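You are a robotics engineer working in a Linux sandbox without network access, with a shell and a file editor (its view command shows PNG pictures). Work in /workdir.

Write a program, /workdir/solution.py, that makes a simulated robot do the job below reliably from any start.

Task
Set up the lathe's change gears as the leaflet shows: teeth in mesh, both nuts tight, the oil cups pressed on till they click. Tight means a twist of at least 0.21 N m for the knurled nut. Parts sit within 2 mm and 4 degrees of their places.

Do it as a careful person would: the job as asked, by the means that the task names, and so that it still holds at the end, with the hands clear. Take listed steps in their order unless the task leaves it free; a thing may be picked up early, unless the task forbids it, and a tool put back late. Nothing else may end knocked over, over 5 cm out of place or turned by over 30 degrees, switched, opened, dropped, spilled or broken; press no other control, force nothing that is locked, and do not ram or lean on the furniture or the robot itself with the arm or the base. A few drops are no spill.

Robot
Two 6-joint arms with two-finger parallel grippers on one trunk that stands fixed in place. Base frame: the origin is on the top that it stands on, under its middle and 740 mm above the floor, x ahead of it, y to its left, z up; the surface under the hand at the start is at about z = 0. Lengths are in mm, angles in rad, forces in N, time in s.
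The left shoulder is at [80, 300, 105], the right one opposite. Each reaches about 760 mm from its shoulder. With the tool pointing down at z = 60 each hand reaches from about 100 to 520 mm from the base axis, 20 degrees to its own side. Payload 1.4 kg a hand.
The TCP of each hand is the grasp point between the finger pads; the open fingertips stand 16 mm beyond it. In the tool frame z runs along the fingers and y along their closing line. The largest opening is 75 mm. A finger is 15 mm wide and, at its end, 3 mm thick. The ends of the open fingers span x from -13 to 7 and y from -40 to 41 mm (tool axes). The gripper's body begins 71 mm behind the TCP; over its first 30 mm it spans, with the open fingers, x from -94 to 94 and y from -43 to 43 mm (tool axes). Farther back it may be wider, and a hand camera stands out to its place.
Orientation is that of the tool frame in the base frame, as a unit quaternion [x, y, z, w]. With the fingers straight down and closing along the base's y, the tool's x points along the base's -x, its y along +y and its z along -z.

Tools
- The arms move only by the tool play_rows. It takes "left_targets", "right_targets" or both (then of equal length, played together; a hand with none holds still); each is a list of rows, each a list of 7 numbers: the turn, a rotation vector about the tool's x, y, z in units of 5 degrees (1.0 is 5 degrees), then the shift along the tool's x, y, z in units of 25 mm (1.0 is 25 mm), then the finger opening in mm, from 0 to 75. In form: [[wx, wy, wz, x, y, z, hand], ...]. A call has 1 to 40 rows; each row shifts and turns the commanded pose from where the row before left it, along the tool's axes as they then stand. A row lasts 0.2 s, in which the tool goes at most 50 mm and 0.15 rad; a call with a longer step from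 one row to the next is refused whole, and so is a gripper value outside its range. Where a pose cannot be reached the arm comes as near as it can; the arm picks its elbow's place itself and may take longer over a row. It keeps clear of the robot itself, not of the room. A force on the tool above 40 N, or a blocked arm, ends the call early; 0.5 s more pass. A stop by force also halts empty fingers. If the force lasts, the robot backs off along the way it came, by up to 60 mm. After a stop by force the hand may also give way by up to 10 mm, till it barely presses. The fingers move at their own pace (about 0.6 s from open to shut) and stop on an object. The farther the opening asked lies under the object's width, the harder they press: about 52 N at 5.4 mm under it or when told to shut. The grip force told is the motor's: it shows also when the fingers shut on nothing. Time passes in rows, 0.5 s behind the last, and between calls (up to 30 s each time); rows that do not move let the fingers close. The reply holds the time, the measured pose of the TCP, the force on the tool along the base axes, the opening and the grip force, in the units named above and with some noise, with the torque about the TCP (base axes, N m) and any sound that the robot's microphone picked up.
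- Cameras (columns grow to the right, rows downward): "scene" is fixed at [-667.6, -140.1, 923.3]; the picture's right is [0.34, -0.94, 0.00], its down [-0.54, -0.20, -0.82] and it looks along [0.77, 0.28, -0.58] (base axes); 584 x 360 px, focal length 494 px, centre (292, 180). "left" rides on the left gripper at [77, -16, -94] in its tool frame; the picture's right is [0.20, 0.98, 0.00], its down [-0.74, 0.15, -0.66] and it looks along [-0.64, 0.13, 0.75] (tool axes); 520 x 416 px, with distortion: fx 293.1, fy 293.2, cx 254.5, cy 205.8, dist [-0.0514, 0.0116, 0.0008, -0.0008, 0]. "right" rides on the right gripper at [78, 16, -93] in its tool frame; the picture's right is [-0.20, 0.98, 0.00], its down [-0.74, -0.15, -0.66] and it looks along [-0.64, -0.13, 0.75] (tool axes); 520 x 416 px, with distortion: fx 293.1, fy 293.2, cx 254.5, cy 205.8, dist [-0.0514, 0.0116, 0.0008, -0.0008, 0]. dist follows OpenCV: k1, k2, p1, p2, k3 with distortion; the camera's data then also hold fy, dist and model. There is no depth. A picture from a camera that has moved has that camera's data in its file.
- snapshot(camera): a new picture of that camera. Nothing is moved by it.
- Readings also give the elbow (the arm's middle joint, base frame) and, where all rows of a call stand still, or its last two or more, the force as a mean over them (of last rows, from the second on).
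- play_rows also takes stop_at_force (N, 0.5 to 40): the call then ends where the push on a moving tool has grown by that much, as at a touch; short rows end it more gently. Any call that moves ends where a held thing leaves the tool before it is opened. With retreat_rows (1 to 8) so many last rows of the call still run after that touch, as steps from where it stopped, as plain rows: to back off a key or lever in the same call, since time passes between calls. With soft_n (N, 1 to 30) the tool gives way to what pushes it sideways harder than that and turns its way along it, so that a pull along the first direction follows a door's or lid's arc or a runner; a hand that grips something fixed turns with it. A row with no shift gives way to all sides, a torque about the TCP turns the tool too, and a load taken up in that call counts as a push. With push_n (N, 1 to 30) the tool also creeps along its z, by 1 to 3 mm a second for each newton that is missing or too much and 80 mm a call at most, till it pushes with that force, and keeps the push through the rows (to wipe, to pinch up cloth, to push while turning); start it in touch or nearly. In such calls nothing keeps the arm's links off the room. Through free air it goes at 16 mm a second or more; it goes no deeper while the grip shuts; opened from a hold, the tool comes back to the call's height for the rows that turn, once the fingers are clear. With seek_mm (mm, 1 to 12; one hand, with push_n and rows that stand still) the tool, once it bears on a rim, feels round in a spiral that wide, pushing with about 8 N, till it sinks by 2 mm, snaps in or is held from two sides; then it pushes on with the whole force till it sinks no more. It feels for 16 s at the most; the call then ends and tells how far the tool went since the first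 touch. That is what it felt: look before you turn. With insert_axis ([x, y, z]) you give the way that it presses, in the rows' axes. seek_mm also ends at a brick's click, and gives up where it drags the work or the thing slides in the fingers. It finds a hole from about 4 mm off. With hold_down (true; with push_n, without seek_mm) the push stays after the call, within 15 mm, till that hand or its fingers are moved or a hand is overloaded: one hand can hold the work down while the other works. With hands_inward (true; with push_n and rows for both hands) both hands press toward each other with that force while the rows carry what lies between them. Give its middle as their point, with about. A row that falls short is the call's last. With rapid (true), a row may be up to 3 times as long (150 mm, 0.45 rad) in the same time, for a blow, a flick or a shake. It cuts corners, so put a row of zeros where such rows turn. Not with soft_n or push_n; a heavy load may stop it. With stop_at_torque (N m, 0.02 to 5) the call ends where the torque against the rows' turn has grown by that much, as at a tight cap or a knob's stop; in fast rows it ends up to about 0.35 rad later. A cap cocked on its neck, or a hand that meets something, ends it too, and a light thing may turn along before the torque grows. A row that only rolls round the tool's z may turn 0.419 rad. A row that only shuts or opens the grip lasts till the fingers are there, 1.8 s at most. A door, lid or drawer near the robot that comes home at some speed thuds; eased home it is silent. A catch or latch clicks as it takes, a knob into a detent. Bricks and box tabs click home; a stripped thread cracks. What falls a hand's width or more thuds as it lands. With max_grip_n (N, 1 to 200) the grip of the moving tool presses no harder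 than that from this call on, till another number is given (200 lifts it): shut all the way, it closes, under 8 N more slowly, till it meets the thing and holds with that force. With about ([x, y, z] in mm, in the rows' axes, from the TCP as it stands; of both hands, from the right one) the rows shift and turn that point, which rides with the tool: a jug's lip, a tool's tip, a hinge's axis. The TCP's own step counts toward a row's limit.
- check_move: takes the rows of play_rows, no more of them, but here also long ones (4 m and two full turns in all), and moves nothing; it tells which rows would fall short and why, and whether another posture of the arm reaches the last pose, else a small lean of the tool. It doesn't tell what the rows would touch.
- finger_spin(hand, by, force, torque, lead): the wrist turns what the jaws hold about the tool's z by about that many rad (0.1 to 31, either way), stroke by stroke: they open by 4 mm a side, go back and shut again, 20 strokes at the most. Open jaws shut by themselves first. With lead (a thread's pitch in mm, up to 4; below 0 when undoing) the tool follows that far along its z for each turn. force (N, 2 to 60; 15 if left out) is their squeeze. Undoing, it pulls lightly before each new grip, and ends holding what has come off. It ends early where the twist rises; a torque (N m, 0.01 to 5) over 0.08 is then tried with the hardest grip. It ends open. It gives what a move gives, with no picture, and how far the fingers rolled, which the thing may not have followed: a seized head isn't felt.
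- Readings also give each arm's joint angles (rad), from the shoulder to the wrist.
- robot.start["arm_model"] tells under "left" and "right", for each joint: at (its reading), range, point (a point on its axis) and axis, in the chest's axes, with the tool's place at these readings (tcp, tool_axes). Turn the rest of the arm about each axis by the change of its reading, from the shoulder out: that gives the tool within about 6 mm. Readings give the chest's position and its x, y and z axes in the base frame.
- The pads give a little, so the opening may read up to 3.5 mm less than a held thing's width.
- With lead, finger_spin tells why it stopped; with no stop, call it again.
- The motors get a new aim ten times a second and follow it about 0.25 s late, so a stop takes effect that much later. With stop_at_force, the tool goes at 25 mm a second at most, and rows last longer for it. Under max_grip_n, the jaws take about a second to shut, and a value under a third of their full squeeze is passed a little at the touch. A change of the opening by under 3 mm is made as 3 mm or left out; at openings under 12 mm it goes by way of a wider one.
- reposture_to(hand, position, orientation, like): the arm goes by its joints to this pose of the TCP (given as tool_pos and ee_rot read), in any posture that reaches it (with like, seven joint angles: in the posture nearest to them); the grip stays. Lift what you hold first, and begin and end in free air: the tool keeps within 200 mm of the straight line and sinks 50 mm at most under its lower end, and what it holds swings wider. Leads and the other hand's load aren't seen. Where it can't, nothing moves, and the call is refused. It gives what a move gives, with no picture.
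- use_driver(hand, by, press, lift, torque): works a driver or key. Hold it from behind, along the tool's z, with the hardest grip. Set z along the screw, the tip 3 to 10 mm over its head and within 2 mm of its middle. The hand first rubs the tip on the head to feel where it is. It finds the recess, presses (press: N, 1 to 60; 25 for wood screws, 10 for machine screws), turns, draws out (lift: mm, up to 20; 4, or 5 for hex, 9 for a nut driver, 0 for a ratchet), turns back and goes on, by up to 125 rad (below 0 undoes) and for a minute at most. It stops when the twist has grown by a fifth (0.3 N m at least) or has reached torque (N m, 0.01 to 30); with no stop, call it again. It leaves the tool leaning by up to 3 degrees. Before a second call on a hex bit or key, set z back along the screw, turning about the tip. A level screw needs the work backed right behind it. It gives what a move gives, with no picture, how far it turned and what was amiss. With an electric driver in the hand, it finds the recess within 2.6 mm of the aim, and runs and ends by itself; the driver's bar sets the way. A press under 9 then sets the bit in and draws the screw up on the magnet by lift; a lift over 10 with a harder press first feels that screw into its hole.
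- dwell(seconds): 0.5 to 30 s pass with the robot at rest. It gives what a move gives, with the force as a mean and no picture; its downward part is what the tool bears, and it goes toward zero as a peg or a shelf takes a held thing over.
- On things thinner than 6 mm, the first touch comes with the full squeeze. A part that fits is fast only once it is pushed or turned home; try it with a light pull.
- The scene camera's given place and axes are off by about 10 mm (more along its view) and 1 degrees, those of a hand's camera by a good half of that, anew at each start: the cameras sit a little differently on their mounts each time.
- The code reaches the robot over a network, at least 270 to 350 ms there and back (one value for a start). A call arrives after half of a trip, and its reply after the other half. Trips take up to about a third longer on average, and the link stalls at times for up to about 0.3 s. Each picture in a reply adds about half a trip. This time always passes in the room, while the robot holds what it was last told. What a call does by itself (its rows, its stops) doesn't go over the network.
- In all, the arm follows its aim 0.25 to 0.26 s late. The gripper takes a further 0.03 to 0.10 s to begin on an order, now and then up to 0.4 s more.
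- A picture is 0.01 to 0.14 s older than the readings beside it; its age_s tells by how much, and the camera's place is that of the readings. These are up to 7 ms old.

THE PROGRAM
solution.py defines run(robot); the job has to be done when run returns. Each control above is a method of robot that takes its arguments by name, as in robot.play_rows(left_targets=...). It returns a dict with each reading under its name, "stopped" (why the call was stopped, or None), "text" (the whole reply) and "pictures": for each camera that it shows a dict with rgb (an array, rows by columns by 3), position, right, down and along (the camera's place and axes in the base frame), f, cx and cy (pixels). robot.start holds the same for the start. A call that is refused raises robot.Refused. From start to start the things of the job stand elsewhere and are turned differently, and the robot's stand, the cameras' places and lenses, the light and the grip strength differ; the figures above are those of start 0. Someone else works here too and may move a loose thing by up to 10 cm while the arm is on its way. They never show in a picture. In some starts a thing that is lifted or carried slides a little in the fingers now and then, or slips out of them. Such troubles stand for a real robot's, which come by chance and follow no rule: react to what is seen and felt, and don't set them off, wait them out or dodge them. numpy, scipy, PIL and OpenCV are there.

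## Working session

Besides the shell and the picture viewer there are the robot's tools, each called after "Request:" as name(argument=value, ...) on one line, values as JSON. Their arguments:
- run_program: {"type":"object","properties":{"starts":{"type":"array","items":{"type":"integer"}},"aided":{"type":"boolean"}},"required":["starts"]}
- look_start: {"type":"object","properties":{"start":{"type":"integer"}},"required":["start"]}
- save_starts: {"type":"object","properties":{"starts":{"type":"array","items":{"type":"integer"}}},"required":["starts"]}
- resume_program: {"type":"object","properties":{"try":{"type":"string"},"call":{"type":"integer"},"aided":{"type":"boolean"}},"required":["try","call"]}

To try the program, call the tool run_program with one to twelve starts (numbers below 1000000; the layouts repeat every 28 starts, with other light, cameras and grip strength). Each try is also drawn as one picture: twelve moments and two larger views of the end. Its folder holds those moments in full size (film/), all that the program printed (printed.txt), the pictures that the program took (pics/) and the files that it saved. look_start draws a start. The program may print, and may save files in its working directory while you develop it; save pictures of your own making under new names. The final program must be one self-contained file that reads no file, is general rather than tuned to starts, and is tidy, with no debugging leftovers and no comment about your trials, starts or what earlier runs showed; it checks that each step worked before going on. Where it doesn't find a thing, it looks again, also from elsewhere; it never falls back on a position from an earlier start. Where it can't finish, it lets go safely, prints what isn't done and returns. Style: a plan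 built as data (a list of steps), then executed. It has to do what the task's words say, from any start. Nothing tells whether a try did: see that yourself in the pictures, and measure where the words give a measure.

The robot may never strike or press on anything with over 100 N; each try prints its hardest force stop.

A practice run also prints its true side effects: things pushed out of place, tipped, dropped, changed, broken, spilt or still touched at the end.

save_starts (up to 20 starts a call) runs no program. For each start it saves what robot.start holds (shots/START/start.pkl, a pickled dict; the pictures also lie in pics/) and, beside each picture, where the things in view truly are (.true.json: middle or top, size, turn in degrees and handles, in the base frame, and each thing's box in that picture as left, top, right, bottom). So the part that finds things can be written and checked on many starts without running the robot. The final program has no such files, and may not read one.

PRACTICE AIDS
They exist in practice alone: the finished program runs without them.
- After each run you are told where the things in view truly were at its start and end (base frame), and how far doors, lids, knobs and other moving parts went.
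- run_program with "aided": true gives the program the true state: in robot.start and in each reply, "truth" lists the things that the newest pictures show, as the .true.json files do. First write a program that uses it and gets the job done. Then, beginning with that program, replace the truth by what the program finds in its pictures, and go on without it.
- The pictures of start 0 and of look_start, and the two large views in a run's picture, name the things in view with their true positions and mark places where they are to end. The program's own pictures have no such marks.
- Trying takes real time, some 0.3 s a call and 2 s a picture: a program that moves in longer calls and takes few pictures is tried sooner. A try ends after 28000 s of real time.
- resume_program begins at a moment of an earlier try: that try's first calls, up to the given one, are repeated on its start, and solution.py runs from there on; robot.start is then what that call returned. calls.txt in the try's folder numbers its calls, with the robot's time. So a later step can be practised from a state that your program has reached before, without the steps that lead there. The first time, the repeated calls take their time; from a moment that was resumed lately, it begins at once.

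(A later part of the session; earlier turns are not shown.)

View /workdir/view/r.png

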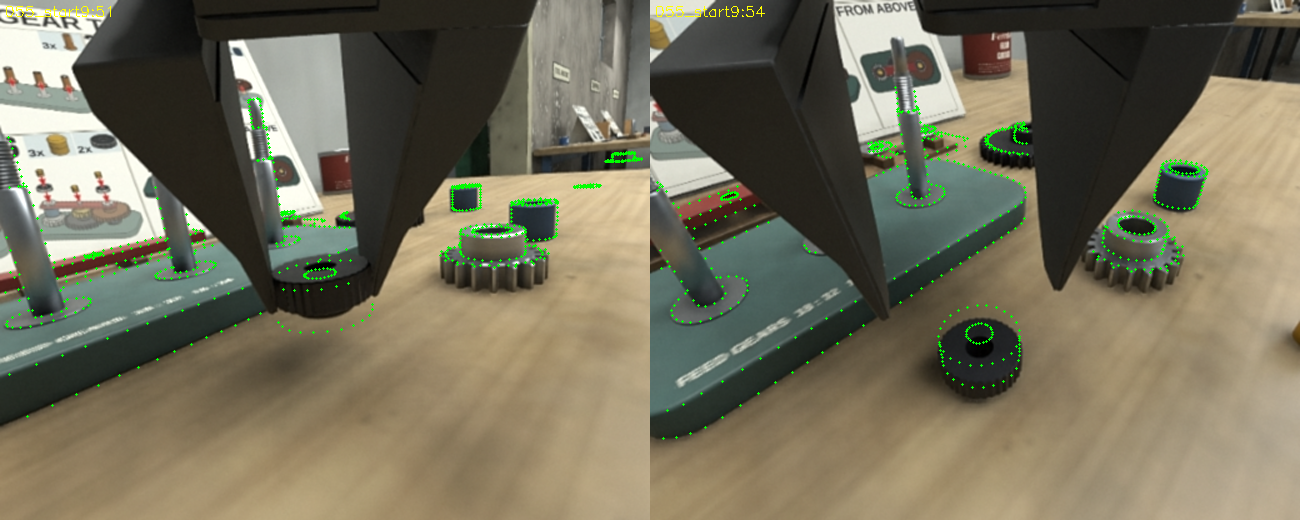

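```bash
cd /workdir && wc -l src/*.py && cat src/06_arm.py
```

```text
   161 src/01_math.py
   204 src/02_kit.py
   357 src/03_picture.py
    68 src/04_room.py
    47 src/05_belief.py
   249 src/06_arm.py
   380 src/07_bench.py
   125 src/08_route.py
   149 src/09_survey.py
   353 src/10_fetch.py
   383 src/11_fitting.py
    44 src/12_plan.py
  2520 total


# ---------------------------------------------------------------- one arm

class Failure(Exception):
    """A step did not work."""


class Stopped(Failure):
    """The robot ended a move early."""


class Arm:
    """An arm with its camera: where it truly is, and how to move it there."""

    FRICTION = np.array([0.0035, 0.0035, 0.0035, 0.0105, 0.008, 0.0075])        # rad, without load
    TRAIL = np.array([0, 0, 0, 0.6, 0.6, 0.6])      # rows by which a joint is slower than the first three
    FINEST = np.array([0.001, 0.0015, 0.002, 0.002, 0.002, 0.004])
    PLAY = (0.002, 0.0025, 0.0025, 0.003, 0.003, 0.003)
    STIFFNESS = np.array([85, 85, 85, 42, 13, 15])      # N m / rad

    def __init__(self, robot, side, belief):
        self.robot, self.side, self.belief = robot, side, belief
        self.chain = Chain(robot.start["arm_model"][side], np.array(robot.start["chest position"]))
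        self.offsets, self.play_slot = belief.add([0.015] * 3 + [0.05] * 3), belief.add(self.PLAY)
        self.sag, self.load_sag = belief.add([0.003, 0.005, 0.02, 0.02]), belief.add([0.003, 0.004, 0.01, 0.01])
        self.stand, self.wrist = belief.add([0.015] * 3 + [12] * 3), belief.add([0.04] * 3 + [4] * 3)
        self.held, self.in_hand, self.width = None, np.eye(4), 0.0
        # Whatever the joints' errors, the readings place the hand about right in the middle of its reach.
        middle = pose(self.chain.base * [1, 1, 0] + (330, 0, 60), hand_axes(0, 0))
        self.q = self.chain.joints(middle)
        belief.learn(self.slopes(middle[:3, 3])[3:], np.zeros((3, 3)), np.eye(3) / 4 ** 2, np.zeros(3))
        self.read(robot.start)
        self.command, self.push, self.opening = self.q.copy(), 0.0, min(self.gap, 75.0)
        self.told_mount = inverse(self.chain.forward(self.q)) @ camera_of(robot.start["pictures"][side])
        self.mount, self.practised, self.resting, self.clicks = self.told_mount, False, False, 0
        self.rest_bearing, self.rest_height = self.bearing(self.tool[:3, 3]), max(self.tool[2, 3], 160)

    def read(self, reply):
        told = pose(reply[self.side + "_tool_pos"], Rotation.from_quat(reply[self.side + "_ee_rot"]).as_matrix())
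        q = self.chain.joints(told)
        self.q = np.array(reply[self.side + "_joint angles"])[Chain.MOVING] if q is None else q
        self.gap, self.reply = reply[self.side + "_finger_gap"], reply

    # ---- where it truly is

    def torques(self, q):
        """What the arm's own weight and its load put on joints two to five (N m)."""
        tool, points, axes = self.chain.links(q)
        middles = np.array([points[1] + points[2], points[2] + points[3], 2 * points[4], points[5] + tool[:3, 3]]) / 2
        levers = np.cross(np.vstack([middles, tool[:3, 3]])[None] - points[1:5, None], UP * -0.0098)
        moments = np.einsum("jmk,jk->jm", levers, axes[1:5])
        carried = np.array([[1, 1, 0.5, 0.8], [0, 1, 0.5, 0.8], [0, 0, 0.5, 0.8], [0, 0, 0, 0.8]])
        return (moments[:, :4] * carried).sum(1), moments[:, 4] * (self.held.kind.mass if self.held else 0)

    def bend(self, q):
        mean, (own, load) = self.belief.mean, self.torques(q)
        return mean[self.offsets] + np.r_[0, mean[self.sag] * own + mean[self.load_sag] * load, 0]

    def footing(self):
        foot = pose(self.chain.base)
        return twisted(foot, self.belief.mean[self.stand]) @ inverse(foot)

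    def tool_at(self, q):
        return self.footing() @ twisted(self.chain.forward(q + self.bend(q)), self.belief.mean[self.wrist])

    @property
    def tool(self):
        return self.tool_at(self.q + self.belief.mean[self.play_slot])

    def joints_for(self, tool):
        """The readings at which the fingers truly stand at this pose; None if out of reach."""
        flange = inverse(self.footing()) @ tool @ inverse(twisted(np.eye(4), self.belief.mean[self.wrist]))
        bent = self.chain.joints(flange)
        return None if bent is None else bent - self.bend(bent - self.belief.mean[self.offsets])

    def slopes(self, origin):
        """How the hand's pose, taken about a point, changes with each number of the belief."""
        def screws(axes, points):
            return np.vstack([axes.T, np.cross(axes, origin - points).T])

        def body(frame):
            return np.hstack([screws(frame[:3, :3].T, frame[:3, 3]), np.vstack([np.zeros((3, 3)), frame[:3, :3]])])
        _, points, axes = self.chain.links(self.q + self.bend(self.q))
        joints, (own, load) = screws(axes, points), self.torques(self.q)
        slopes = np.zeros((6, len(self.belief.mean)))
        slopes[:, self.offsets] = slopes[:, self.play_slot] = joints
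        slopes[:, self.sag], slopes[:, self.load_sag] = joints[:, 1:5] * own, joints[:, 1:5] * load
        slopes[:, self.stand], slopes[:, self.wrist] = body(pose(self.chain.base)), body(self.tool)
        return slopes

    def balls(self, q, gap, loaded=True):
        """The hand, what it holds and the forearm, at these readings."""
        tool, points, axes = self.chain.links(q + self.bend(q))
        footing = self.footing()
        tool, points = footing @ twisted(tool, self.belief.mean[self.wrist]), apply(footing, points)
        parts = [placed(tool, hand_balls(gap, np.sign(self.mount[1, 3]))), balls_along(points[2], points[3], 45),
                 np.r_[points[4], 50][None]]
        if self.held and loaded:
            parts.append(placed(tool @ self.in_hand, thing_balls(self.held.kind)))
        return np.vstack(parts)

    def blocks(self):
        """The whole arm as it stands, as something to keep away from."""
        tool, points, _ = self.chain.links(self.q)
        rods = [(points[1], points[2], 45), (points[2], points[3], 45), (points[4], apply(tool, (-44, 0, -60)), 60),
                apply(tool, [(-20, 0, -70), (0, 0, 5)]).tolist() + [45], apply(tool, [(0, 0, -120), (85, 0, -105)]).tolist() + [40]]
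        return [rod(*each) for each in rods]

    def bearing(self, point):
        """The direction in which a point lies from the arm's base."""
        return np.arctan2(point[1] - self.chain.base[1], point[0] - self.chain.base[0])

    def distance(self, point):
        return np.linalg.norm(point[:2] - self.chain.base[:2])

    # ---- its camera

    def find_mount(self, data):
        """Learns from the fingers in a picture how the camera sits; tells whether they showed well."""
        mount, quality = find_mount(Picture(data, self.told_mount), self.gap)
        if quality > 0.5:
            self.mount = mount
        return quality > 0.5

    def snapshot(self):
        data = self.robot.snapshot(camera=self.side)["pictures"][self.side]
        q = self.chain.joints(camera_of(data) @ inverse(self.told_mount))
        self.q = self.q if q is None else q
        return data

    def develop(self, data):
        picture = Picture(data, self.tool @ self.mount)
        mask_hand(picture, self.tool, self.gap)
        return picture

    # ---- moving

    def row(self, twist):
        return [float(value) for value in np.r_[twist[:3] / np.radians(5), twist[3:] / 25, self.opening]]

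    def play(self, path, then_open=None, **options):
        """Commands a row for each set of joint angles, more where one is too far, and then an opening."""
        self.resting = False
        path = [self.command] + [q for start, end in zip([self.command, *path], path)
                                 for q in self.steps(start, end, 48, 0.147)]
        rows = [self.row(twist_between(self.chain.forward(a), self.chain.forward(b))) for a, b in zip(path, path[1:])]
        if then_open is not None:
            self.opening = float(np.clip(then_open, 0, 75))
            rows, path = rows + [self.row(np.zeros(6))], path + path[-1:]
        for first in range(0, len(rows), 40):
            try:
                self.read(self.robot.play_rows(**{self.side + "_targets": rows[first:first + 40]}, **options))
            except self.robot.Refused as refusal:
                raise Failure(f"a move was refused: {refusal}") from refusal
            self.belief.forget(self.play_slot, self.PLAY)
            self.command = np.array(path[:first + 41][-1])
            self.clicks += len(re.findall("heard.*(snap|click)", self.reply["text"]))
            if self.reply["stopped"]:
                self.command, self.push = self.q.copy(), 0.0
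                raise Stopped(self.reply["stopped"])

    def give(self, q, force):
        """How far the soft joints must be sent beyond q to press with a force (N, base axes)."""
        tool, points, axes = self.chain.links(q)
        return np.cross(axes, tool[:3, 3] - points) @ force / 1000 / self.STIFFNESS

    def bearing_down(self, q, push):
        """The same for carrying the load and pushing down."""
        return self.give(q, UP * ((9.8 * self.held.kind.mass if self.held else 0.0) - push))

    def dead_band(self, q):
        """By how much friction keeps each joint behind its command."""
        return self.FRICTION + 0.0022 * np.r_[0, np.abs(sum(self.torques(q))[:2]), 0, 0, 0]

    def steps(self, start, end, pace, swing):
        """Rows' worth of joint angles from one set to another, each at most pace mm and swing rad."""
        tools = [self.chain.forward(q) for q in np.linspace(start, end, 5)]
        twists = np.array([twist_between(a, b) for a, b in zip(tools, tools[1:])]) * 4
        count = int(np.linalg.norm(twists.reshape(-1, 2, 3) / [[swing], [pace]], axis=2).max()) + 1
        return list(np.linspace(start, end, count + 1)[1:])

    def go(self, stations, pace=30.0, push=0.0, free=True, **options):
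        """Moves through sets of joint angles, leading each joint by its friction; free tells that nothing is touched."""
        lead, aims, exact = np.zeros(6), [], pace < 25
        for start, end in zip([self.q, *stations], stations):
            lead = np.where(np.abs(end - start) > self.FINEST, np.sign(end - start), lead)
            path = self.steps(start, end, pace, min(0.14, pace / 120))
            beyond = lead * self.dead_band(end) + self.bearing_down(end, push)
            aims += [q + beyond + self.TRAIL * (path[0] - start) * exact for q in path]
        self.push = push
        self.play(aims + [stations[-1] + beyond], **options)
        if free and not self.held_back(stations[-1]):
            self.track_command(stations[-1] - self.q, lead, exact)

    def held_back(self, goal):
        """Whether something that the hand touches keeps it from these joint angles."""
        shortfall = (self.chain.forward(goal) - self.chain.forward(self.q))[:3, 3]
        return np.linalg.norm(shortfall) > 5 and unit(shortfall) @ self.reply[self.side + "_wrist_force"] < -12

    def lean(self, q, push):
        """Presses down with a force (N) on what the hand touches at these joint angles."""
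        self.push = push
        self.play([q + self.bearing_down(q, push)] * 2)

    def track_command(self, shortfall, lead, exact):
        """What friction does not explain of a shortfall shows that the command is not where it was thought to be."""
        doubt = (np.where(lead, 0.35, 1.3) * self.dead_band(self.q) + 0.003) * (1 if exact else 2.5)
        self.command -= shortfall - np.clip(shortfall, -doubt, doubt) * (1 - 0.3 * np.abs(lead) * exact)

    def within_reach(self, tool, margin=0.03):
        """The readings for a pose, or None if it is too near the arm's limits."""
        q = self.joints_for(tool)
        return q if self.chain.margin(q) >= margin else None

    def reach(self, tool):
        q = self.within_reach(tool, 0.0)
        if q is None:
            raise Failure(f"the {self.side} hand cannot reach {np.round(tool[:3, 3])}")
        return q

    def line(self, end, start=None):
        """Joint angles along a straight line of the hand."""
        start = self.tool if start is None else start
        twist = nudge_between(start, end)
        count = int(max(np.linalg.norm(twist[3:]) / 25, np.linalg.norm(twist[:3]) / 0.2)) + 1
        return [self.reach(nudged(start, twist * (k + 1) / count)) for k in range(count)]

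    def settle(self, tool, within, height_within):
        """Nudges the hand until it stands at a pose, urging on the joints that stick."""
        urge, near = np.zeros(6), self.distance(tool[:3, 3]) < 520     # farther out, a short move says too little of the command
        for attempt in range(5):
            miss = nudge_between(self.tool_at(self.q), tool) * [30, 30, 15, 1, 1, within / height_within]
            if np.linalg.norm(miss) < within * (1 + 0.15 * attempt):
                break
            before, goal = self.q, self.reach(tool)
            self.go([goal + urge], pace=6.0, free=near)
            stuck = (np.abs(self.q - before) < 0.3 * np.abs(goal - before)) & (np.abs(goal - self.q) > self.FINEST)
            urge = stuck * (urge + (0.1 * self.dead_band(goal) + 0.001) * np.sign(goal - before))

    @property
    def holds(self):
        """Whether the fingers are shut on something as wide as what they went for."""
        return self.opening == 0 and -4 < self.gap - self.width < 2.5

    def release(self, opening):
        """Stops pushing and opens the fingers."""
        self.push = 0.0
        self.play([self.q], then_open=opening)
```

```bash
cd /workdir && cat src/08_route.py
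```

```text
# ---------------------------------------------------------------- ways through the room

class Router:
    """Finds clear ways for one arm among the things as they now stand."""

    LEVEL = 118.0       # nothing but the leaflet and the robot stands as high
    # Ways to get up there within the arm's reach: lean outward (rad) and shift outward (mm).
    EXITS = ((0, 0), (0.15, 0), (0, -50), (0.3, 0), (0, 50), (0.15, -110), (0.5, 0), (0.15, 90), (0.3, -200), (0.4, 130))

    def __init__(self, bench, arm, but=None, alone=False):
        self.arm = arm
        blocks = [block for shape in bench.shapes(but) for block in blocks_of(*shape)]
        for other in bench.arms:
            blocks += [] if other is arm else stand_blocks(other) + ([] if alone else other.blocks())
        if bench.rack is not None:      # the wall behind the leaflet
            blocks.append((bench.rack @ pose((0, 400, 400)), (2000, 100, 400, 0)))
        self.room, self.body = Room(blocks), Room(stand_blocks(arm) + TRUNK)
        self.doubt = 0 if arm.practised else 12

    def clearance(self, q, gap, loaded=True):
        """How far the arm keeps from the things, the table and the robot's own keep-out zone."""
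        balls = self.arm.balls(q, gap, loaded)
        wide = placed(self.arm.chain.forward(q), hand_balls(75, np.sign(self.arm.mount[1, 3])))
        large = balls[balls[:, 3] > 5]
        return min(self.room.clearance(balls), (large[:, 2] - large[:, 3]).min() + 6, self.body.clearance(wide) + 5)

    def clear(self, stations, gap, margin):
        return all(self.clearance(q, gap) >= margin for q in stations)

    def lowest(self, q, gap):
        balls = self.arm.balls(q, gap)
        return (balls[:, 2] - balls[:, 3]).min()

    def exits(self, q, gap):
        """Up to three clear ways from q to the travelling level, the plainest first."""
        arm, tool, found = self.arm, self.arm.tool_at(q), []
        rise = self.LEVEL + self.doubt - self.lowest(q, gap)
        if rise < 3:
            return [[q]]
        margin = min(5, self.clearance(q, gap) - 1)
        outward, knee = direction(arm.bearing(tool[:3, 3])), shifted(tool, UP * min(rise / 2, 15))
        for lean, shift in self.EXITS:
            top = nudged(tool, np.r_[np.cross(outward, UP) * lean, outward * shift + UP * (rise + 30 * lean)])
            if arm.within_reach(top) is not None:
                with contextlib.suppress(Failure):
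                    way = [q] + (arm.line(knee, tool) if arm.within_reach(knee) is not None else [])
                    way += arm.line(top, arm.tool_at(way[-1]))
                    if self.clear(way[1:], gap, margin):
                        found.append(way)
            if len(found) == 3:
                break
        return found

    def crossing(self, stations, gap):
        """Whether the joints may sweep from station to station at the travelling level."""
        margin = min(10 + self.doubt, self.clearance(stations[0], gap) - 1, self.clearance(stations[-1], gap) - 1)
        for start, end in zip(stations, stations[1:]):
            count = int(np.abs((end - start) * [500, 400, 300, 200, 200, 120]).max() / 20) + 1
            for q in np.linspace(start, end, count + 1)[1:]:
                if self.clearance(q, gap) < margin or self.lowest(q, gap) < self.LEVEL - 10:
                    return False
        return True

    def detours(self, start, end):
        """Stations between two others: none, or with the hand drawn in and up."""
        yield []
        for radius, z, tilt in ((210, 200, 0.35), (155, 190, 0.2), (150, 175, 0.05)):
            for shares in ((0.5,), (0, 1)):
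                bearings = [self.arm.chain.signs[0] * (start[0] + (end[0] - start[0]) * share) for share in shares]
                stations = [self.arm.within_reach(lookout(self.arm, bearing, radius, z, tilt)) for bearing in bearings]
                yield stations if all(q is not None for q in stations) else []

    def route(self, goal, gap):
        """Stations from where the arm is to the goal; None if there is no clear way."""
        arm, end = self.arm, self.arm.tool_at(goal)
        if np.linalg.norm((end - arm.tool)[:2, 3]) < 50 and np.abs(goal - arm.q).max() < 0.7:
            with contextlib.suppress(Failure):
                way = arm.line(end)
                if self.clear(way, gap, min(5, self.clearance(arm.q, gap) - 1, self.clearance(goal, gap) - 1)):
                    return way
        ways = list(itertools.product(self.exits(arm.q, gap), self.exits(goal, gap)))
        for choices in zip(*(self.detours(out[-1], back[-1]) for out, back in ways)):
            for (out, back), vias in zip(ways, choices):
                if self.crossing([out[-1], *vias, back[-1]], gap):
                    return out[1:] + vias + back[::-1]
        return None

    def travel(self, tools, margin=4.0, opening=None):
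        """Goes to the first of these poses that has a clear way to it; tells whether one had.

        If an opening is given, the fingers widen to it as they set out, or narrow to it once they are there.
        """
        arm = self.arm
        gaps = [arm.gap] if opening is None else np.unique(np.linspace(opening, max(arm.gap, opening), 4))
        for tool in tools:
            goal = arm.within_reach(tool)
            if goal is not None and all(self.clearance(goal, gap) >= margin + self.doubt for gap in gaps):
                way = self.route(goal, gaps[-1])
                if way:
                    arm.opening = max(arm.opening, opening or 0.0)
                    arm.go(way, then_open=None if opening == arm.opening else opening)
                    return True
        return False


def stand_blocks(arm):
    foot = arm.chain.base * [1, 1, 0]
    return [(pose(foot + UP * 75), (0, 0, 75, 63)), (pose(foot + UP * 4), (38, 105, 4, 0))]


TRUNK = [(pose(UP * 75), (0, 0, 75, 42))]


def views(arm, point, distance, turns=(0, 0.4, -0.4, 0.8, -0.8, 1.3, -1.3), tilts=(0.22, 0.05, 0.45, 0.7, 0.95, -0.25)):
    """Poses from which the hand's camera sees a point in front of its fingers."""
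    for turned, tilt in sorted(itertools.product(turns, tilts),
                               key=lambda pair: turns.index(pair[0]) + tilts.index(pair[1])):
        axes = hand_axes(arm.bearing(point) + turned, tilt)
        yield pose(point - axes[:, 2] * distance, axes)


def lookout(arm, bearing, radius, z, tilt):
    return pose(arm.chain.base * [1, 1, 0] + direction(bearing) * radius + UP * z, hand_axes(bearing, tilt))
```

```bash
cd /workdir && cat src/07_bench.py
```

```text
# ---------------------------------------------------------------- the bench and what is seen on it

@dataclass
class Sighting:
    merit: float
    kind: Kind
    frame: np.ndarray


def gap_between(first, second):
    """The level distance between the middles of two things or sightings."""
    return np.linalg.norm((apply(first.frame, first.kind.middle) - apply(second.frame, second.kind.middle))[:2])


def footprint(thing):
    """The middles and the radius of circles that a thing or a sighting covers on the table."""
    kind = thing.kind
    if not lies(thing.frame):
        return apply(thing.frame, [kind.middle])[:, :2], kind.girth
    radius = min(kind.rounds[-1][1], kind.height / 2)
    return apply(thing.frame, np.outer(np.linspace(radius, kind.height - radius, 3), UP))[:, :2], radius


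def overlap(first, second):
    """By how much two things or sightings would be in each other's way."""
    (these, this), (those, that) = footprint(first), footprint(second)
    return this + that - np.linalg.norm(these[:, None] - those, axis=2).min()


class Bench:
    """The arms and the things, kept up to date from pictures."""

    FIT_NOISE = spread_of(0.002, 0.002, 0.15, 0.25)
    SIGHT = 450.0       # how far from a hand's camera parts are sought
    TRUSTED, SURE = 0.3, 0.6
    SPOTS = grid(np.arange(-100, 701, 20), np.arange(-700, 701, 20), 0)

    def __init__(self, robot, wanted):
        self.robot, self.belief, self.wanted = robot, Belief(), list(wanted)
        self.arms = [Arm(robot, side, self.belief) for side in ("left", "right")]
        self.main = self.plate = self.rack = self.last_known = None
        self.loose, self.fitted, self.fixtures = [], [], [(MAST, np.eye(4))]
        self.toppled, self.searches = set(), 0      # the kinds of which a part may lie on its side; searches in vain
        self.woods = {"scene": [], "left": [], "right": []}
        self.bare = np.zeros((41, 71), np.uint8)    # the spots at which the wooden top has been seen

    @property
    def helper(self):
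        return self.arms[self.main is self.arms[0]]

    def standing(self, but=None):
        """Kind and frame of the things that stay where they are."""
        plate = [] if self.plate in (None, but) else [(PLATE, self.plate.frame)]
        return plate + [(kind, self.plate.frame @ place) for kind, place in self.fitted] + self.fixtures

    def carried(self, but=None):
        return [(arm.held.kind, arm.tool @ arm.in_hand) for arm in self.arms if arm.held not in (None, but)]

    def shapes(self, but=None):
        """Kind and frame of every known thing that is not in a hand."""
        loose = [(thing.kind, thing.frame) for thing in self.loose if thing is not but and thing.trust > self.TRUSTED]
        ribs = [(RIB, self.rib_under(thing.frame)) for thing in self.loose
                if thing.kind is WASHER and self.on_rack(thing.frame[:3, 3]) and thing.frame[2, 3] > RACK_FLOOR + 2]
        return self.standing(but) + loose + ribs

    def rib_under(self, washer):
        """The rib of the rack that a washer lies on, or leans against."""
        local = inverse(self.rack) @ washer
        behind = (RACK_TOP - local[2, 3]) * local[2, 2] / -local[0, 2] - 6 * np.sign(local[0, 2]) if leans(local) else 0
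        return self.rack @ pose((local[0, 3] + np.clip(behind, -19, 19), local[1, 3], 0))

    def candidates(self, kind, trust=TRUSTED):
        things = [thing for thing in self.loose if thing.kind is kind and thing.trust > trust]
        return sorted(things, key=lambda thing: -thing.trust)

    def lose(self, kind, point):
        """Notes that a part went missing near a point, and may have fallen over."""
        self.last_known = point * [1, 1, 0]
        self.toppled.add(kind)

    def at_stud(self, thing):
        """Whether a stud stands where a thing or a sighting would be."""
        middles, radius = footprint(thing)
        studs = apply(self.plate.frame, [(x, 0, 0) for x in STUDS.values()])[:, :2]
        return np.linalg.norm(middles[:, None] - studs, axis=2).min() < max(12, radius + 4)

    def on_rack(self, point):
        return (np.abs(apply(inverse(self.rack), point)[:2]) < (165, 38)).all()

    def table_spots(self):
        """The spots that lie well inside the top's edge, each with whether it has been seen bare."""
        bare = cv2.erode(self.bare, disc(3)).ravel() > 0
        edge = cv2.convexHull(self.SPOTS[bare, :2].astype(np.float32))
        return [(spot, seen) for spot, seen in zip(self.SPOTS, bare)
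                if edge is not None and cv2.pointPolygonTest(edge, spot[:2].tolist(), True) > 45]

    def level_for(self, kind, point):
        """The height of what a part lies on at this place."""
        if (np.abs(apply(inverse(self.plate.frame), point)[:2]) < (108, 52)).all():
            return PLATE.slab[1]
        return RACK_TOP if kind in (BAR, WASHER) and self.on_rack(point) else 0.0

    # ---- pictures

    def look(self, arm):
        """A picture from a hand's camera, or from the scene camera if there is no arm."""
        if arm:
            picture = arm.develop(arm.snapshot())
        else:
            data = self.robot.snapshot(camera="scene")["pictures"]["scene"]
            picture = Picture(data, camera_of(data))
        for other in self.arms:
            points = other.chain.links(other.q)[1]
            foot = points[0] * [1, 1, 0]
            picture.cover_balls(balls_along(foot, points[1], 40))
            picture.cover([foot + grid((-45, 45), (-112, 112), 4)], grow=2)
            if other is not arm:
                picture.cover_balls(np.vstack([other.balls(other.q, other.gap), balls_along(points[1], points[2], 45)]))
        woods, tint = self.woods[arm.side if arm else "scene"], picture.wood_tint()
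        woods += [] if tint is None else [tint]
        picture.wood = np.median(woods, axis=0) if woods else WOOD
        return picture

    @staticmethod
    def in_front(picture, kind, frame, shapes):
        """Those of the shapes that may hide some of a thing."""
        def off_sight(other, place):
            way = frame[:3, 3] - picture.eye
            share = np.clip((place[:3, 3] - picture.eye) @ way / (way @ way), 0, 1)
            return np.linalg.norm(place[:3, 3] - picture.eye - share * way) - other.radius - other.height
        return [shape for shape in shapes if off_sight(*shape) < kind.radius]

    def share_in_view(self, picture, kind, frame, shapes):
        middle = apply(frame, kind.middle)
        points = 0.7 * apply(frame, np.vstack(solids(kind))) + 0.3 * middle
        shown = picture.shows(points)
        for other, place in self.in_front(picture, kind, frame, shapes):
            shown &= ~hides(other, place, points, picture.eye, 0.5)
        return shown.mean()

    # ---- finding parts

    def guesses(self, picture, kind):
        """Scores and frames of what has a kind's colour and silhouette, or its edges where one is known to be."""
        found = []
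        for thing in self.candidates(kind):
            middle = apply(thing.frame, kind.middle)
            if np.linalg.norm(middle - picture.eye) < 190 and picture.shows(middle[None])[0]:
                frame, quality = self.homed(picture, kind, thing.frame)
                found += [(0.6, frame)] if quality > (0.7 if kind.slab else 0.53) else []
        if kind is BAR:
            frame, score = vote_bar([picture], upright(*picture.eye[:2]), self.SIGHT)
            frame = self.rested(picture, kind, shifted(frame, UP * RACK_TOP))
            return found + ([(score, frame), (score, self.homed(picture, kind, frame)[0])] if score > 0.3 else [])
        for frame in blots(picture, kind, self.SIGHT):
            found.append(match(picture, kind, self.rested(picture, kind, frame), kind.radius / 2 + 6))
            if kind in self.toppled and np.linalg.norm(frame[:3, 3] - picture.eye) < 360:
                if kind in ROLLING:
                    found += self.lying_guesses(picture, kind, frame)
                elif kind in OVERTURNING:
                    found.append(match(picture, kind, self.rested(picture, kind, end_for_end(kind, frame)), kind.radius / 2 + 6))
        return found

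    def homed(self, picture, kind, frame):
        """The frame slid over the table to where the picture has a part's edges, and the share of them found."""
        starts = [shifted(frame, shift) for shift in ((0, 0, 0), (4, 0, 0), (-4, 0, 0), (0, 4, 0), (0, -4, 0))]
        others = self.in_front(picture, kind, frame, self.standing() + self.carried())
        fit = fit_best(picture, kind, starts, spread_of(0.01, 0.05, 5, 1), (10, 6, 4, 2, 2), others)
        return nudged(frame, nudge_between(frame, fit.frame) * [0, 0, 1, 1, 1, 0]), fit.merit

    def lying_guesses(self, picture, kind, blot):
        """The same for a part on its side; of one whose ends look alike, with its top toward the main arm."""
        def attempt(heading):
            frame = shifted(laid(kind, blot[:3, 3], heading), UP * 2)
            frame = shifted(frame, UP * (kind.middle[2] - apply(frame, kind.middle)[2]))
            return match(picture, kind, self.rested(picture, kind, frame), kind.height / 3 + 6)
        turns = np.arange(-4, 12 if kind is BUSHING else 4) + 0.5
        rough = sorted(map(attempt, self.main.bearing(blot[:3, 3]) + np.pi + turns * np.pi / 8), key=lambda each: -each[0])
        return [max([first] + [attempt(pointing(first[1]) + more) for more in (0.13, -0.13)], key=lambda each: each[0])
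                for first in rough[:4] if first[0] > 0.3]

    def rested(self, picture, kind, frame):
        """The frame slid along the line of sight until the thing lies on something."""
        middle = apply(frame, kind.middle)
        rise = middle[2] - underside(kind, frame) if lies(frame) else kind.middle[2]
        for level in (PLATE.slab[1], RACK_TOP, 0.0):
            place = picture.on_level(picture.project(middle), level + rise)[0]
            if self.level_for(kind, place) == level:
                break
        return shifted(frame, place - middle)

    def propped(self, picture, kind, frame):
        """The same as homed for a part that may lean on something, or lie lower than thought."""
        def raised(frame, rise):
            middle = apply(frame, kind.middle)
            return shifted(frame, picture.on_level(picture.project(middle), middle[2] + rise)[0] - middle)
        starts = [raised(upright(*frame[:3, 3]), rise) for rise in (4, 0, -4, -8)]
        fit = fit_leaning(picture, kind, starts, self.in_front(picture, kind, frame, self.standing() + self.carried()))
        frame = fit.frame if leans(fit.frame) else upright(*fit.frame[:3, 3], yaw_of(fit.frame))
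        levels = [0.0, self.level_for(kind, frame[:3, 3])] + [RACK_FLOOR] * int(self.on_rack(frame[:3, 3]))
        rise = min((level - underside(kind, frame) for level in levels), key=abs)
        return raised(frame, rise), fit.merit

    def sighting(self, picture, kind, score, frame):
        """A guess, weighed by how well the picture has the part's edges there."""
        others = self.in_front(picture, kind, frame, self.standing() + self.carried())
        fit = fit_thing(picture, kind, frame, spread_of(0.01, 0.15 if lies(frame) else 0.05, 4, 1), (4, 3, 2, 2), others)
        quality = fit.merit
        if lies(frame):
            score, frame = 0.9 * score, laid(kind, apply(frame, kind.middle), pointing(fit.frame), underside(kind, frame))
        elif kind.teeth and overturned(frame):
            frame, quality = self.homed(picture, kind, frame)
            quality *= quality > 0.55
        elif quality < 0.7 and kind in self.toppled and not kind.slab and np.linalg.norm(frame[:3, 3] - picture.eye) < 300:
            other, better = self.propped(picture, kind, frame)
            frame, quality = (other, better) if better > max(0.75, quality + 0.15) else (frame, quality)
        return Sighting(score * quality, kind, frame)

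    def sightings(self, picture):
        """The wanted parts that a picture shows; of two in one place, the likelier."""
        found, kept, solid = [], [], self.standing() + self.carried()
        for kind in set(self.wanted):
            for score, frame in self.guesses(picture, kind):
                if (score > 0.3 and not self.at_stud(Sighting(score, kind, frame))
                        and self.share_in_view(picture, kind, frame, solid) > 0.6):
                    found.append(self.sighting(picture, kind, score, frame))
        for sighting in sorted(found, key=lambda each: -each.merit):
            if sighting.merit > (0.35 if lies(sighting.frame) else 0.22) and not any(overlap(sighting, other) > 4 for other in kept):
                kept.append(sighting)
        return kept

    def review(self, picture):
        """Brings the loose parts up to date with a picture; returns those that it shows."""
        unseen, seen, near = list(self.loose), [], np.linalg.norm(self.SPOTS - picture.eye, axis=1) < 600
        self.bare |= (near & (picture.sample("wood", self.SPOTS) > 0.5)).reshape(self.bare.shape)
        for sighting in self.sightings(picture):
            distance = np.linalg.norm(sighting.frame[:3, 3] - picture.eye)
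            near = [thing for thing in unseen if thing.kind is sighting.kind
                    and gap_between(thing, sighting) < 10 + 0.04 * max(distance, thing.seen_from)]
            thing = min(near, key=lambda each: gap_between(each, sighting), default=None)
            if thing:
                unseen.remove(thing)
            elif sighting.merit < 0.45 and any(other.trust > self.SURE and gap_between(other, sighting) < other.kind.radius + 5
                                               for other in unseen):
                continue
            else:
                thing = Thing(self.belief, sighting.kind, sighting.frame)
            if distance < max(1.2 * thing.seen_from, 220):
                reverse = thing.kind in (SPACER, NUT, CUP) and thing.frame[:3, 2] @ sighting.frame[:3, 2] < -0.5
                frame = end_for_end(thing.kind, sighting.frame) if reverse else sighting.frame
                thing.put(frame, Thing.PROPPED if leans(frame) else Thing.RESTING)
                thing.seen_from = distance
            thing.trust = min(thing.trust + sighting.merit * min(1, 350 / distance), 1.5)
            seen.append(thing)
        for thing in unseen:
            distance = np.linalg.norm(thing.frame[:3, 3] - picture.eye)
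            if any(overlap(thing, other) > 8 for other in seen):
                thing.trust -= 200 / distance
            elif distance < 420 and self.share_in_view(picture, thing.kind, thing.frame,
                                                       self.shapes(thing) + self.carried()) > 0.9:
                thing.trust -= (200 / distance) ** 2
        self.loose = seen + [thing for thing in unseen if thing.trust > 0]
        return seen

    # ---- measuring

    def expectation(self, arm, thing):
        """How a thing's place in the camera's view depends on the belief, and how unsure it is."""
        slopes = -arm.slopes(thing.frame[:3, 3])
        slopes[:, thing.slot] = np.eye(6)
        return slopes, slopes @ self.belief.spread @ slopes.T + self.FIT_NOISE

    def learn(self, arm, picture, thing, fit):
        sight = thing.frame[:3, 3] - picture.eye
        along = np.r_[0, 0, 0, sight * np.linalg.norm(sight) * 0.15 / (picture.focal[0] * thing.kind.radius)]
        self.belief.learn(self.expectation(arm, thing)[0], self.FIT_NOISE + np.outer(along, along), fit.information,
                          fit.information @ nudge_between(thing.frame, fit.frame) + fit.pull)
        picture.camera = arm.tool @ arm.mount

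    def fit(self, arm, picture, thing, starts, reaches):
        others = self.in_front(picture, thing.kind, starts[0], self.shapes(thing) + self.carried())
        return fit_best(picture, thing.kind, starts, self.expectation(arm, thing)[1], reaches, others)

    def measure_part(self, arm, picture, thing):
        """Learns exactly where a part is that a review has just shown; tells whether its edges agreed."""
        starts = [thing.frame @ pose((slide, 0, 0)) for slide in ((0, 4, -4, 8, -8) if thing.kind.slab else (0,))]
        fit = self.fit(arm, picture, thing, starts, (8, 5, 3, 2, 2))
        if fit.quality > 0.45 and thing.kind.teeth:
            thing.put(thing.frame @ upright(0, 0, 0, yaw_of(inverse(thing.frame) @ fit.frame)))
        if fit.quality > 0.45:
            self.learn(arm, picture, thing, fit)
            if thing.kind is CUP and CUP in self.toppled and self.wrong_way_round(picture, thing.frame):
                thing.put(end_for_end(CUP, thing.frame))
        return fit.quality > 0.45

    @staticmethod
    def wrong_way_round(picture, frame):
        """Whether a cup shows its dark bore where its top should be, or its top where the bore should."""
        facing = unit(apply(inverse(frame), picture.eye) - CUP.middle)[2]
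        middle, rim = (apply(frame, np.vstack([ring(0, radius, CUP.height if facing > 0 else 1, np.arange(12) * np.pi / 6)[0]
                                               for radius in radii])) for radii in ((1, 2, 3), (5, 6)))
        if abs(facing) < 0.35 or not picture.shows(np.vstack([middle, rim])).all():
            return False
        return (np.percentile(picture.brightness(middle), 25) - np.median(picture.brightness(rim)) < -0.6) == (facing > 0)

    def measure_plate(self, arm, picture):
        """Learns from the plate where it is expected; tells whether it was there."""
        frame = self.plate.frame
        around = [shifted(frame, direction(way) * 7) for way in np.arange(4) * np.pi / 2]
        for starts, reaches in (([frame], (5, 3, 2, 2)), ([frame, *around], (16, 12, 8, 5, 3, 2, 2))):
            fit = self.fit(arm, picture, self.plate, starts, reaches)
            if fit.count < 20:
                break
            if fit.quality > 0.52 + 9 / fit.count:
                self.learn(arm, picture, self.plate, fit)
                return True
        return False

    def ways_round(self, frame):
        """A frame of the plate and the reverse one with the same studs; once that is settled, only the right one."""
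        ways = [frame, frame @ upright(2 * STUDS["B"], 0, 0, np.pi)]
        return [max(ways, key=lambda way: way[:3, 0] @ self.plate.frame[:3, 0])] if self.main else ways

    def recognise_plate(self, arm, picture):
        """Seeks the plate near where it is expected; tells whether it was found, and for sure which way round."""
        frame, score = vote_plate([picture], self.plate.frame, 120)
        leans = [pose(rotation=turn(lean)) for lean in 0.06 * np.array([(0, 0, 0), (1, 0, 0), (-1, 0, 0), (0, 1, 0), (0, -1, 0)])]
        for _ in range(4):
            starts = [way @ lean for way in self.ways_round(frame) for lean in leans]
            frame = self.fit(arm, picture, self.plate, starts, (16, 12, 8, 5, 3, 2, 2)).frame
        fits = [self.fit(arm, picture, self.plate, [way], (8, 5, 3, 2, 2)) for way in self.ways_round(frame)]
        *others, fit = sorted(fits, key=lambda each: each.quality)
        if score < 0.2 or fit.count < 80 or fit.quality < max([0.55] + [other.quality + 0.1 for other in others]):
            return False
        if self.main in (None, arm):
            self.plate.put(upright(*fit.frame[:2, 3], 0, yaw_of(fit.frame)), Thing.UNSURE)
        self.learn(arm, picture, self.plate, fit)
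        return True

    def measure_held(self, arm, picture):
        """Learns how a part sits in the fingers. Returns how far it has slid in them; None if it does not show well."""
        def shows(points):
            local = apply(inverse(tool), points)
            return picture.shows(points) | before_fingers(local, arm.mount[:3, 3], arm.gap) & picture.frames(points)
        tool, kind = arm.tool, arm.held.kind
        frame, pads = tool @ arm.in_hand, tool[:3, 1]
        lever = adjoint(shifted(tool @ pose((0, 0, 10)), -frame[:3, 3]))
        spread = lever @ np.diag(np.square([0.008, 0.012, 0.008, 2 if kind.slab else 0.8, 0.4, 0.6])) @ lever.T
        fit = fit_best(picture, kind, [frame], spread, (6, 4, 3, 2, 2), shows=shows)
        if fit.quality < 0.85:
            across = unit(np.cross(pads, apply(frame, kind.middle) - picture.eye))
            starts = [shifted(frame, across * aside + np.cross(across, pads) * deeper)
                      for aside in np.arange(-12, 13, 3) for deeper in (0, -5, 5)]
            other = fit_best(picture, kind, starts, spread, (6, 4, 3, 2, 2), shows=shows)
            moved = abs((other.frame - fit.frame)[:3, 3] @ across) > 2
            fit = other if other.quality > fit.quality + (0.08 if moved else 0.2) else fit
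        if fit.quality < 0.45:
            return None
        arm.in_hand = inverse(tool) @ fit.frame
        return np.linalg.norm((fit.frame - frame)[:3, 3])

    def heights_on_stud(self, picture, kind, axis, heights):
        """How well a picture shows a part on a stud's axis near each of some heights: pairs of quality and height."""
        others, found = self.standing() + self.carried(), []
        phases = np.arange(4) * np.pi / 2 / kind.teeth if kind.teeth else [0]
        spread = spread_of(0.01, 0.05 if kind.teeth else 0.01, 0.3, 2)
        for frame in (axis @ upright(0, 0, *place) for place in itertools.product(heights, phases)):
            if coloured(picture, kind, frame):
                fit = fit_thing(picture, kind, frame, spread, (4, 3, 2, 2), others, teeth=True)
                found.append((fit.merit, (inverse(axis) @ fit.frame)[2, 3]))
        return found

    def leaning_on_stud(self, picture, kind, axis, heights):
        """The same for a part that may sit askew: the best quality, and the frame from the foot of the stud."""
        fit = fit_leaning(picture, kind, [axis @ upright(0, 0, height) for height in heights], self.standing() + self.carried())
        place = inverse(axis) @ fit.frame
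        likely = stands(place) and np.linalg.norm(place[:2, 3]) < 6 and coloured(picture, kind, fit.frame)
        return fit.merit * likely, place if leans(place) else upright(0, 0, place[2, 3])
```

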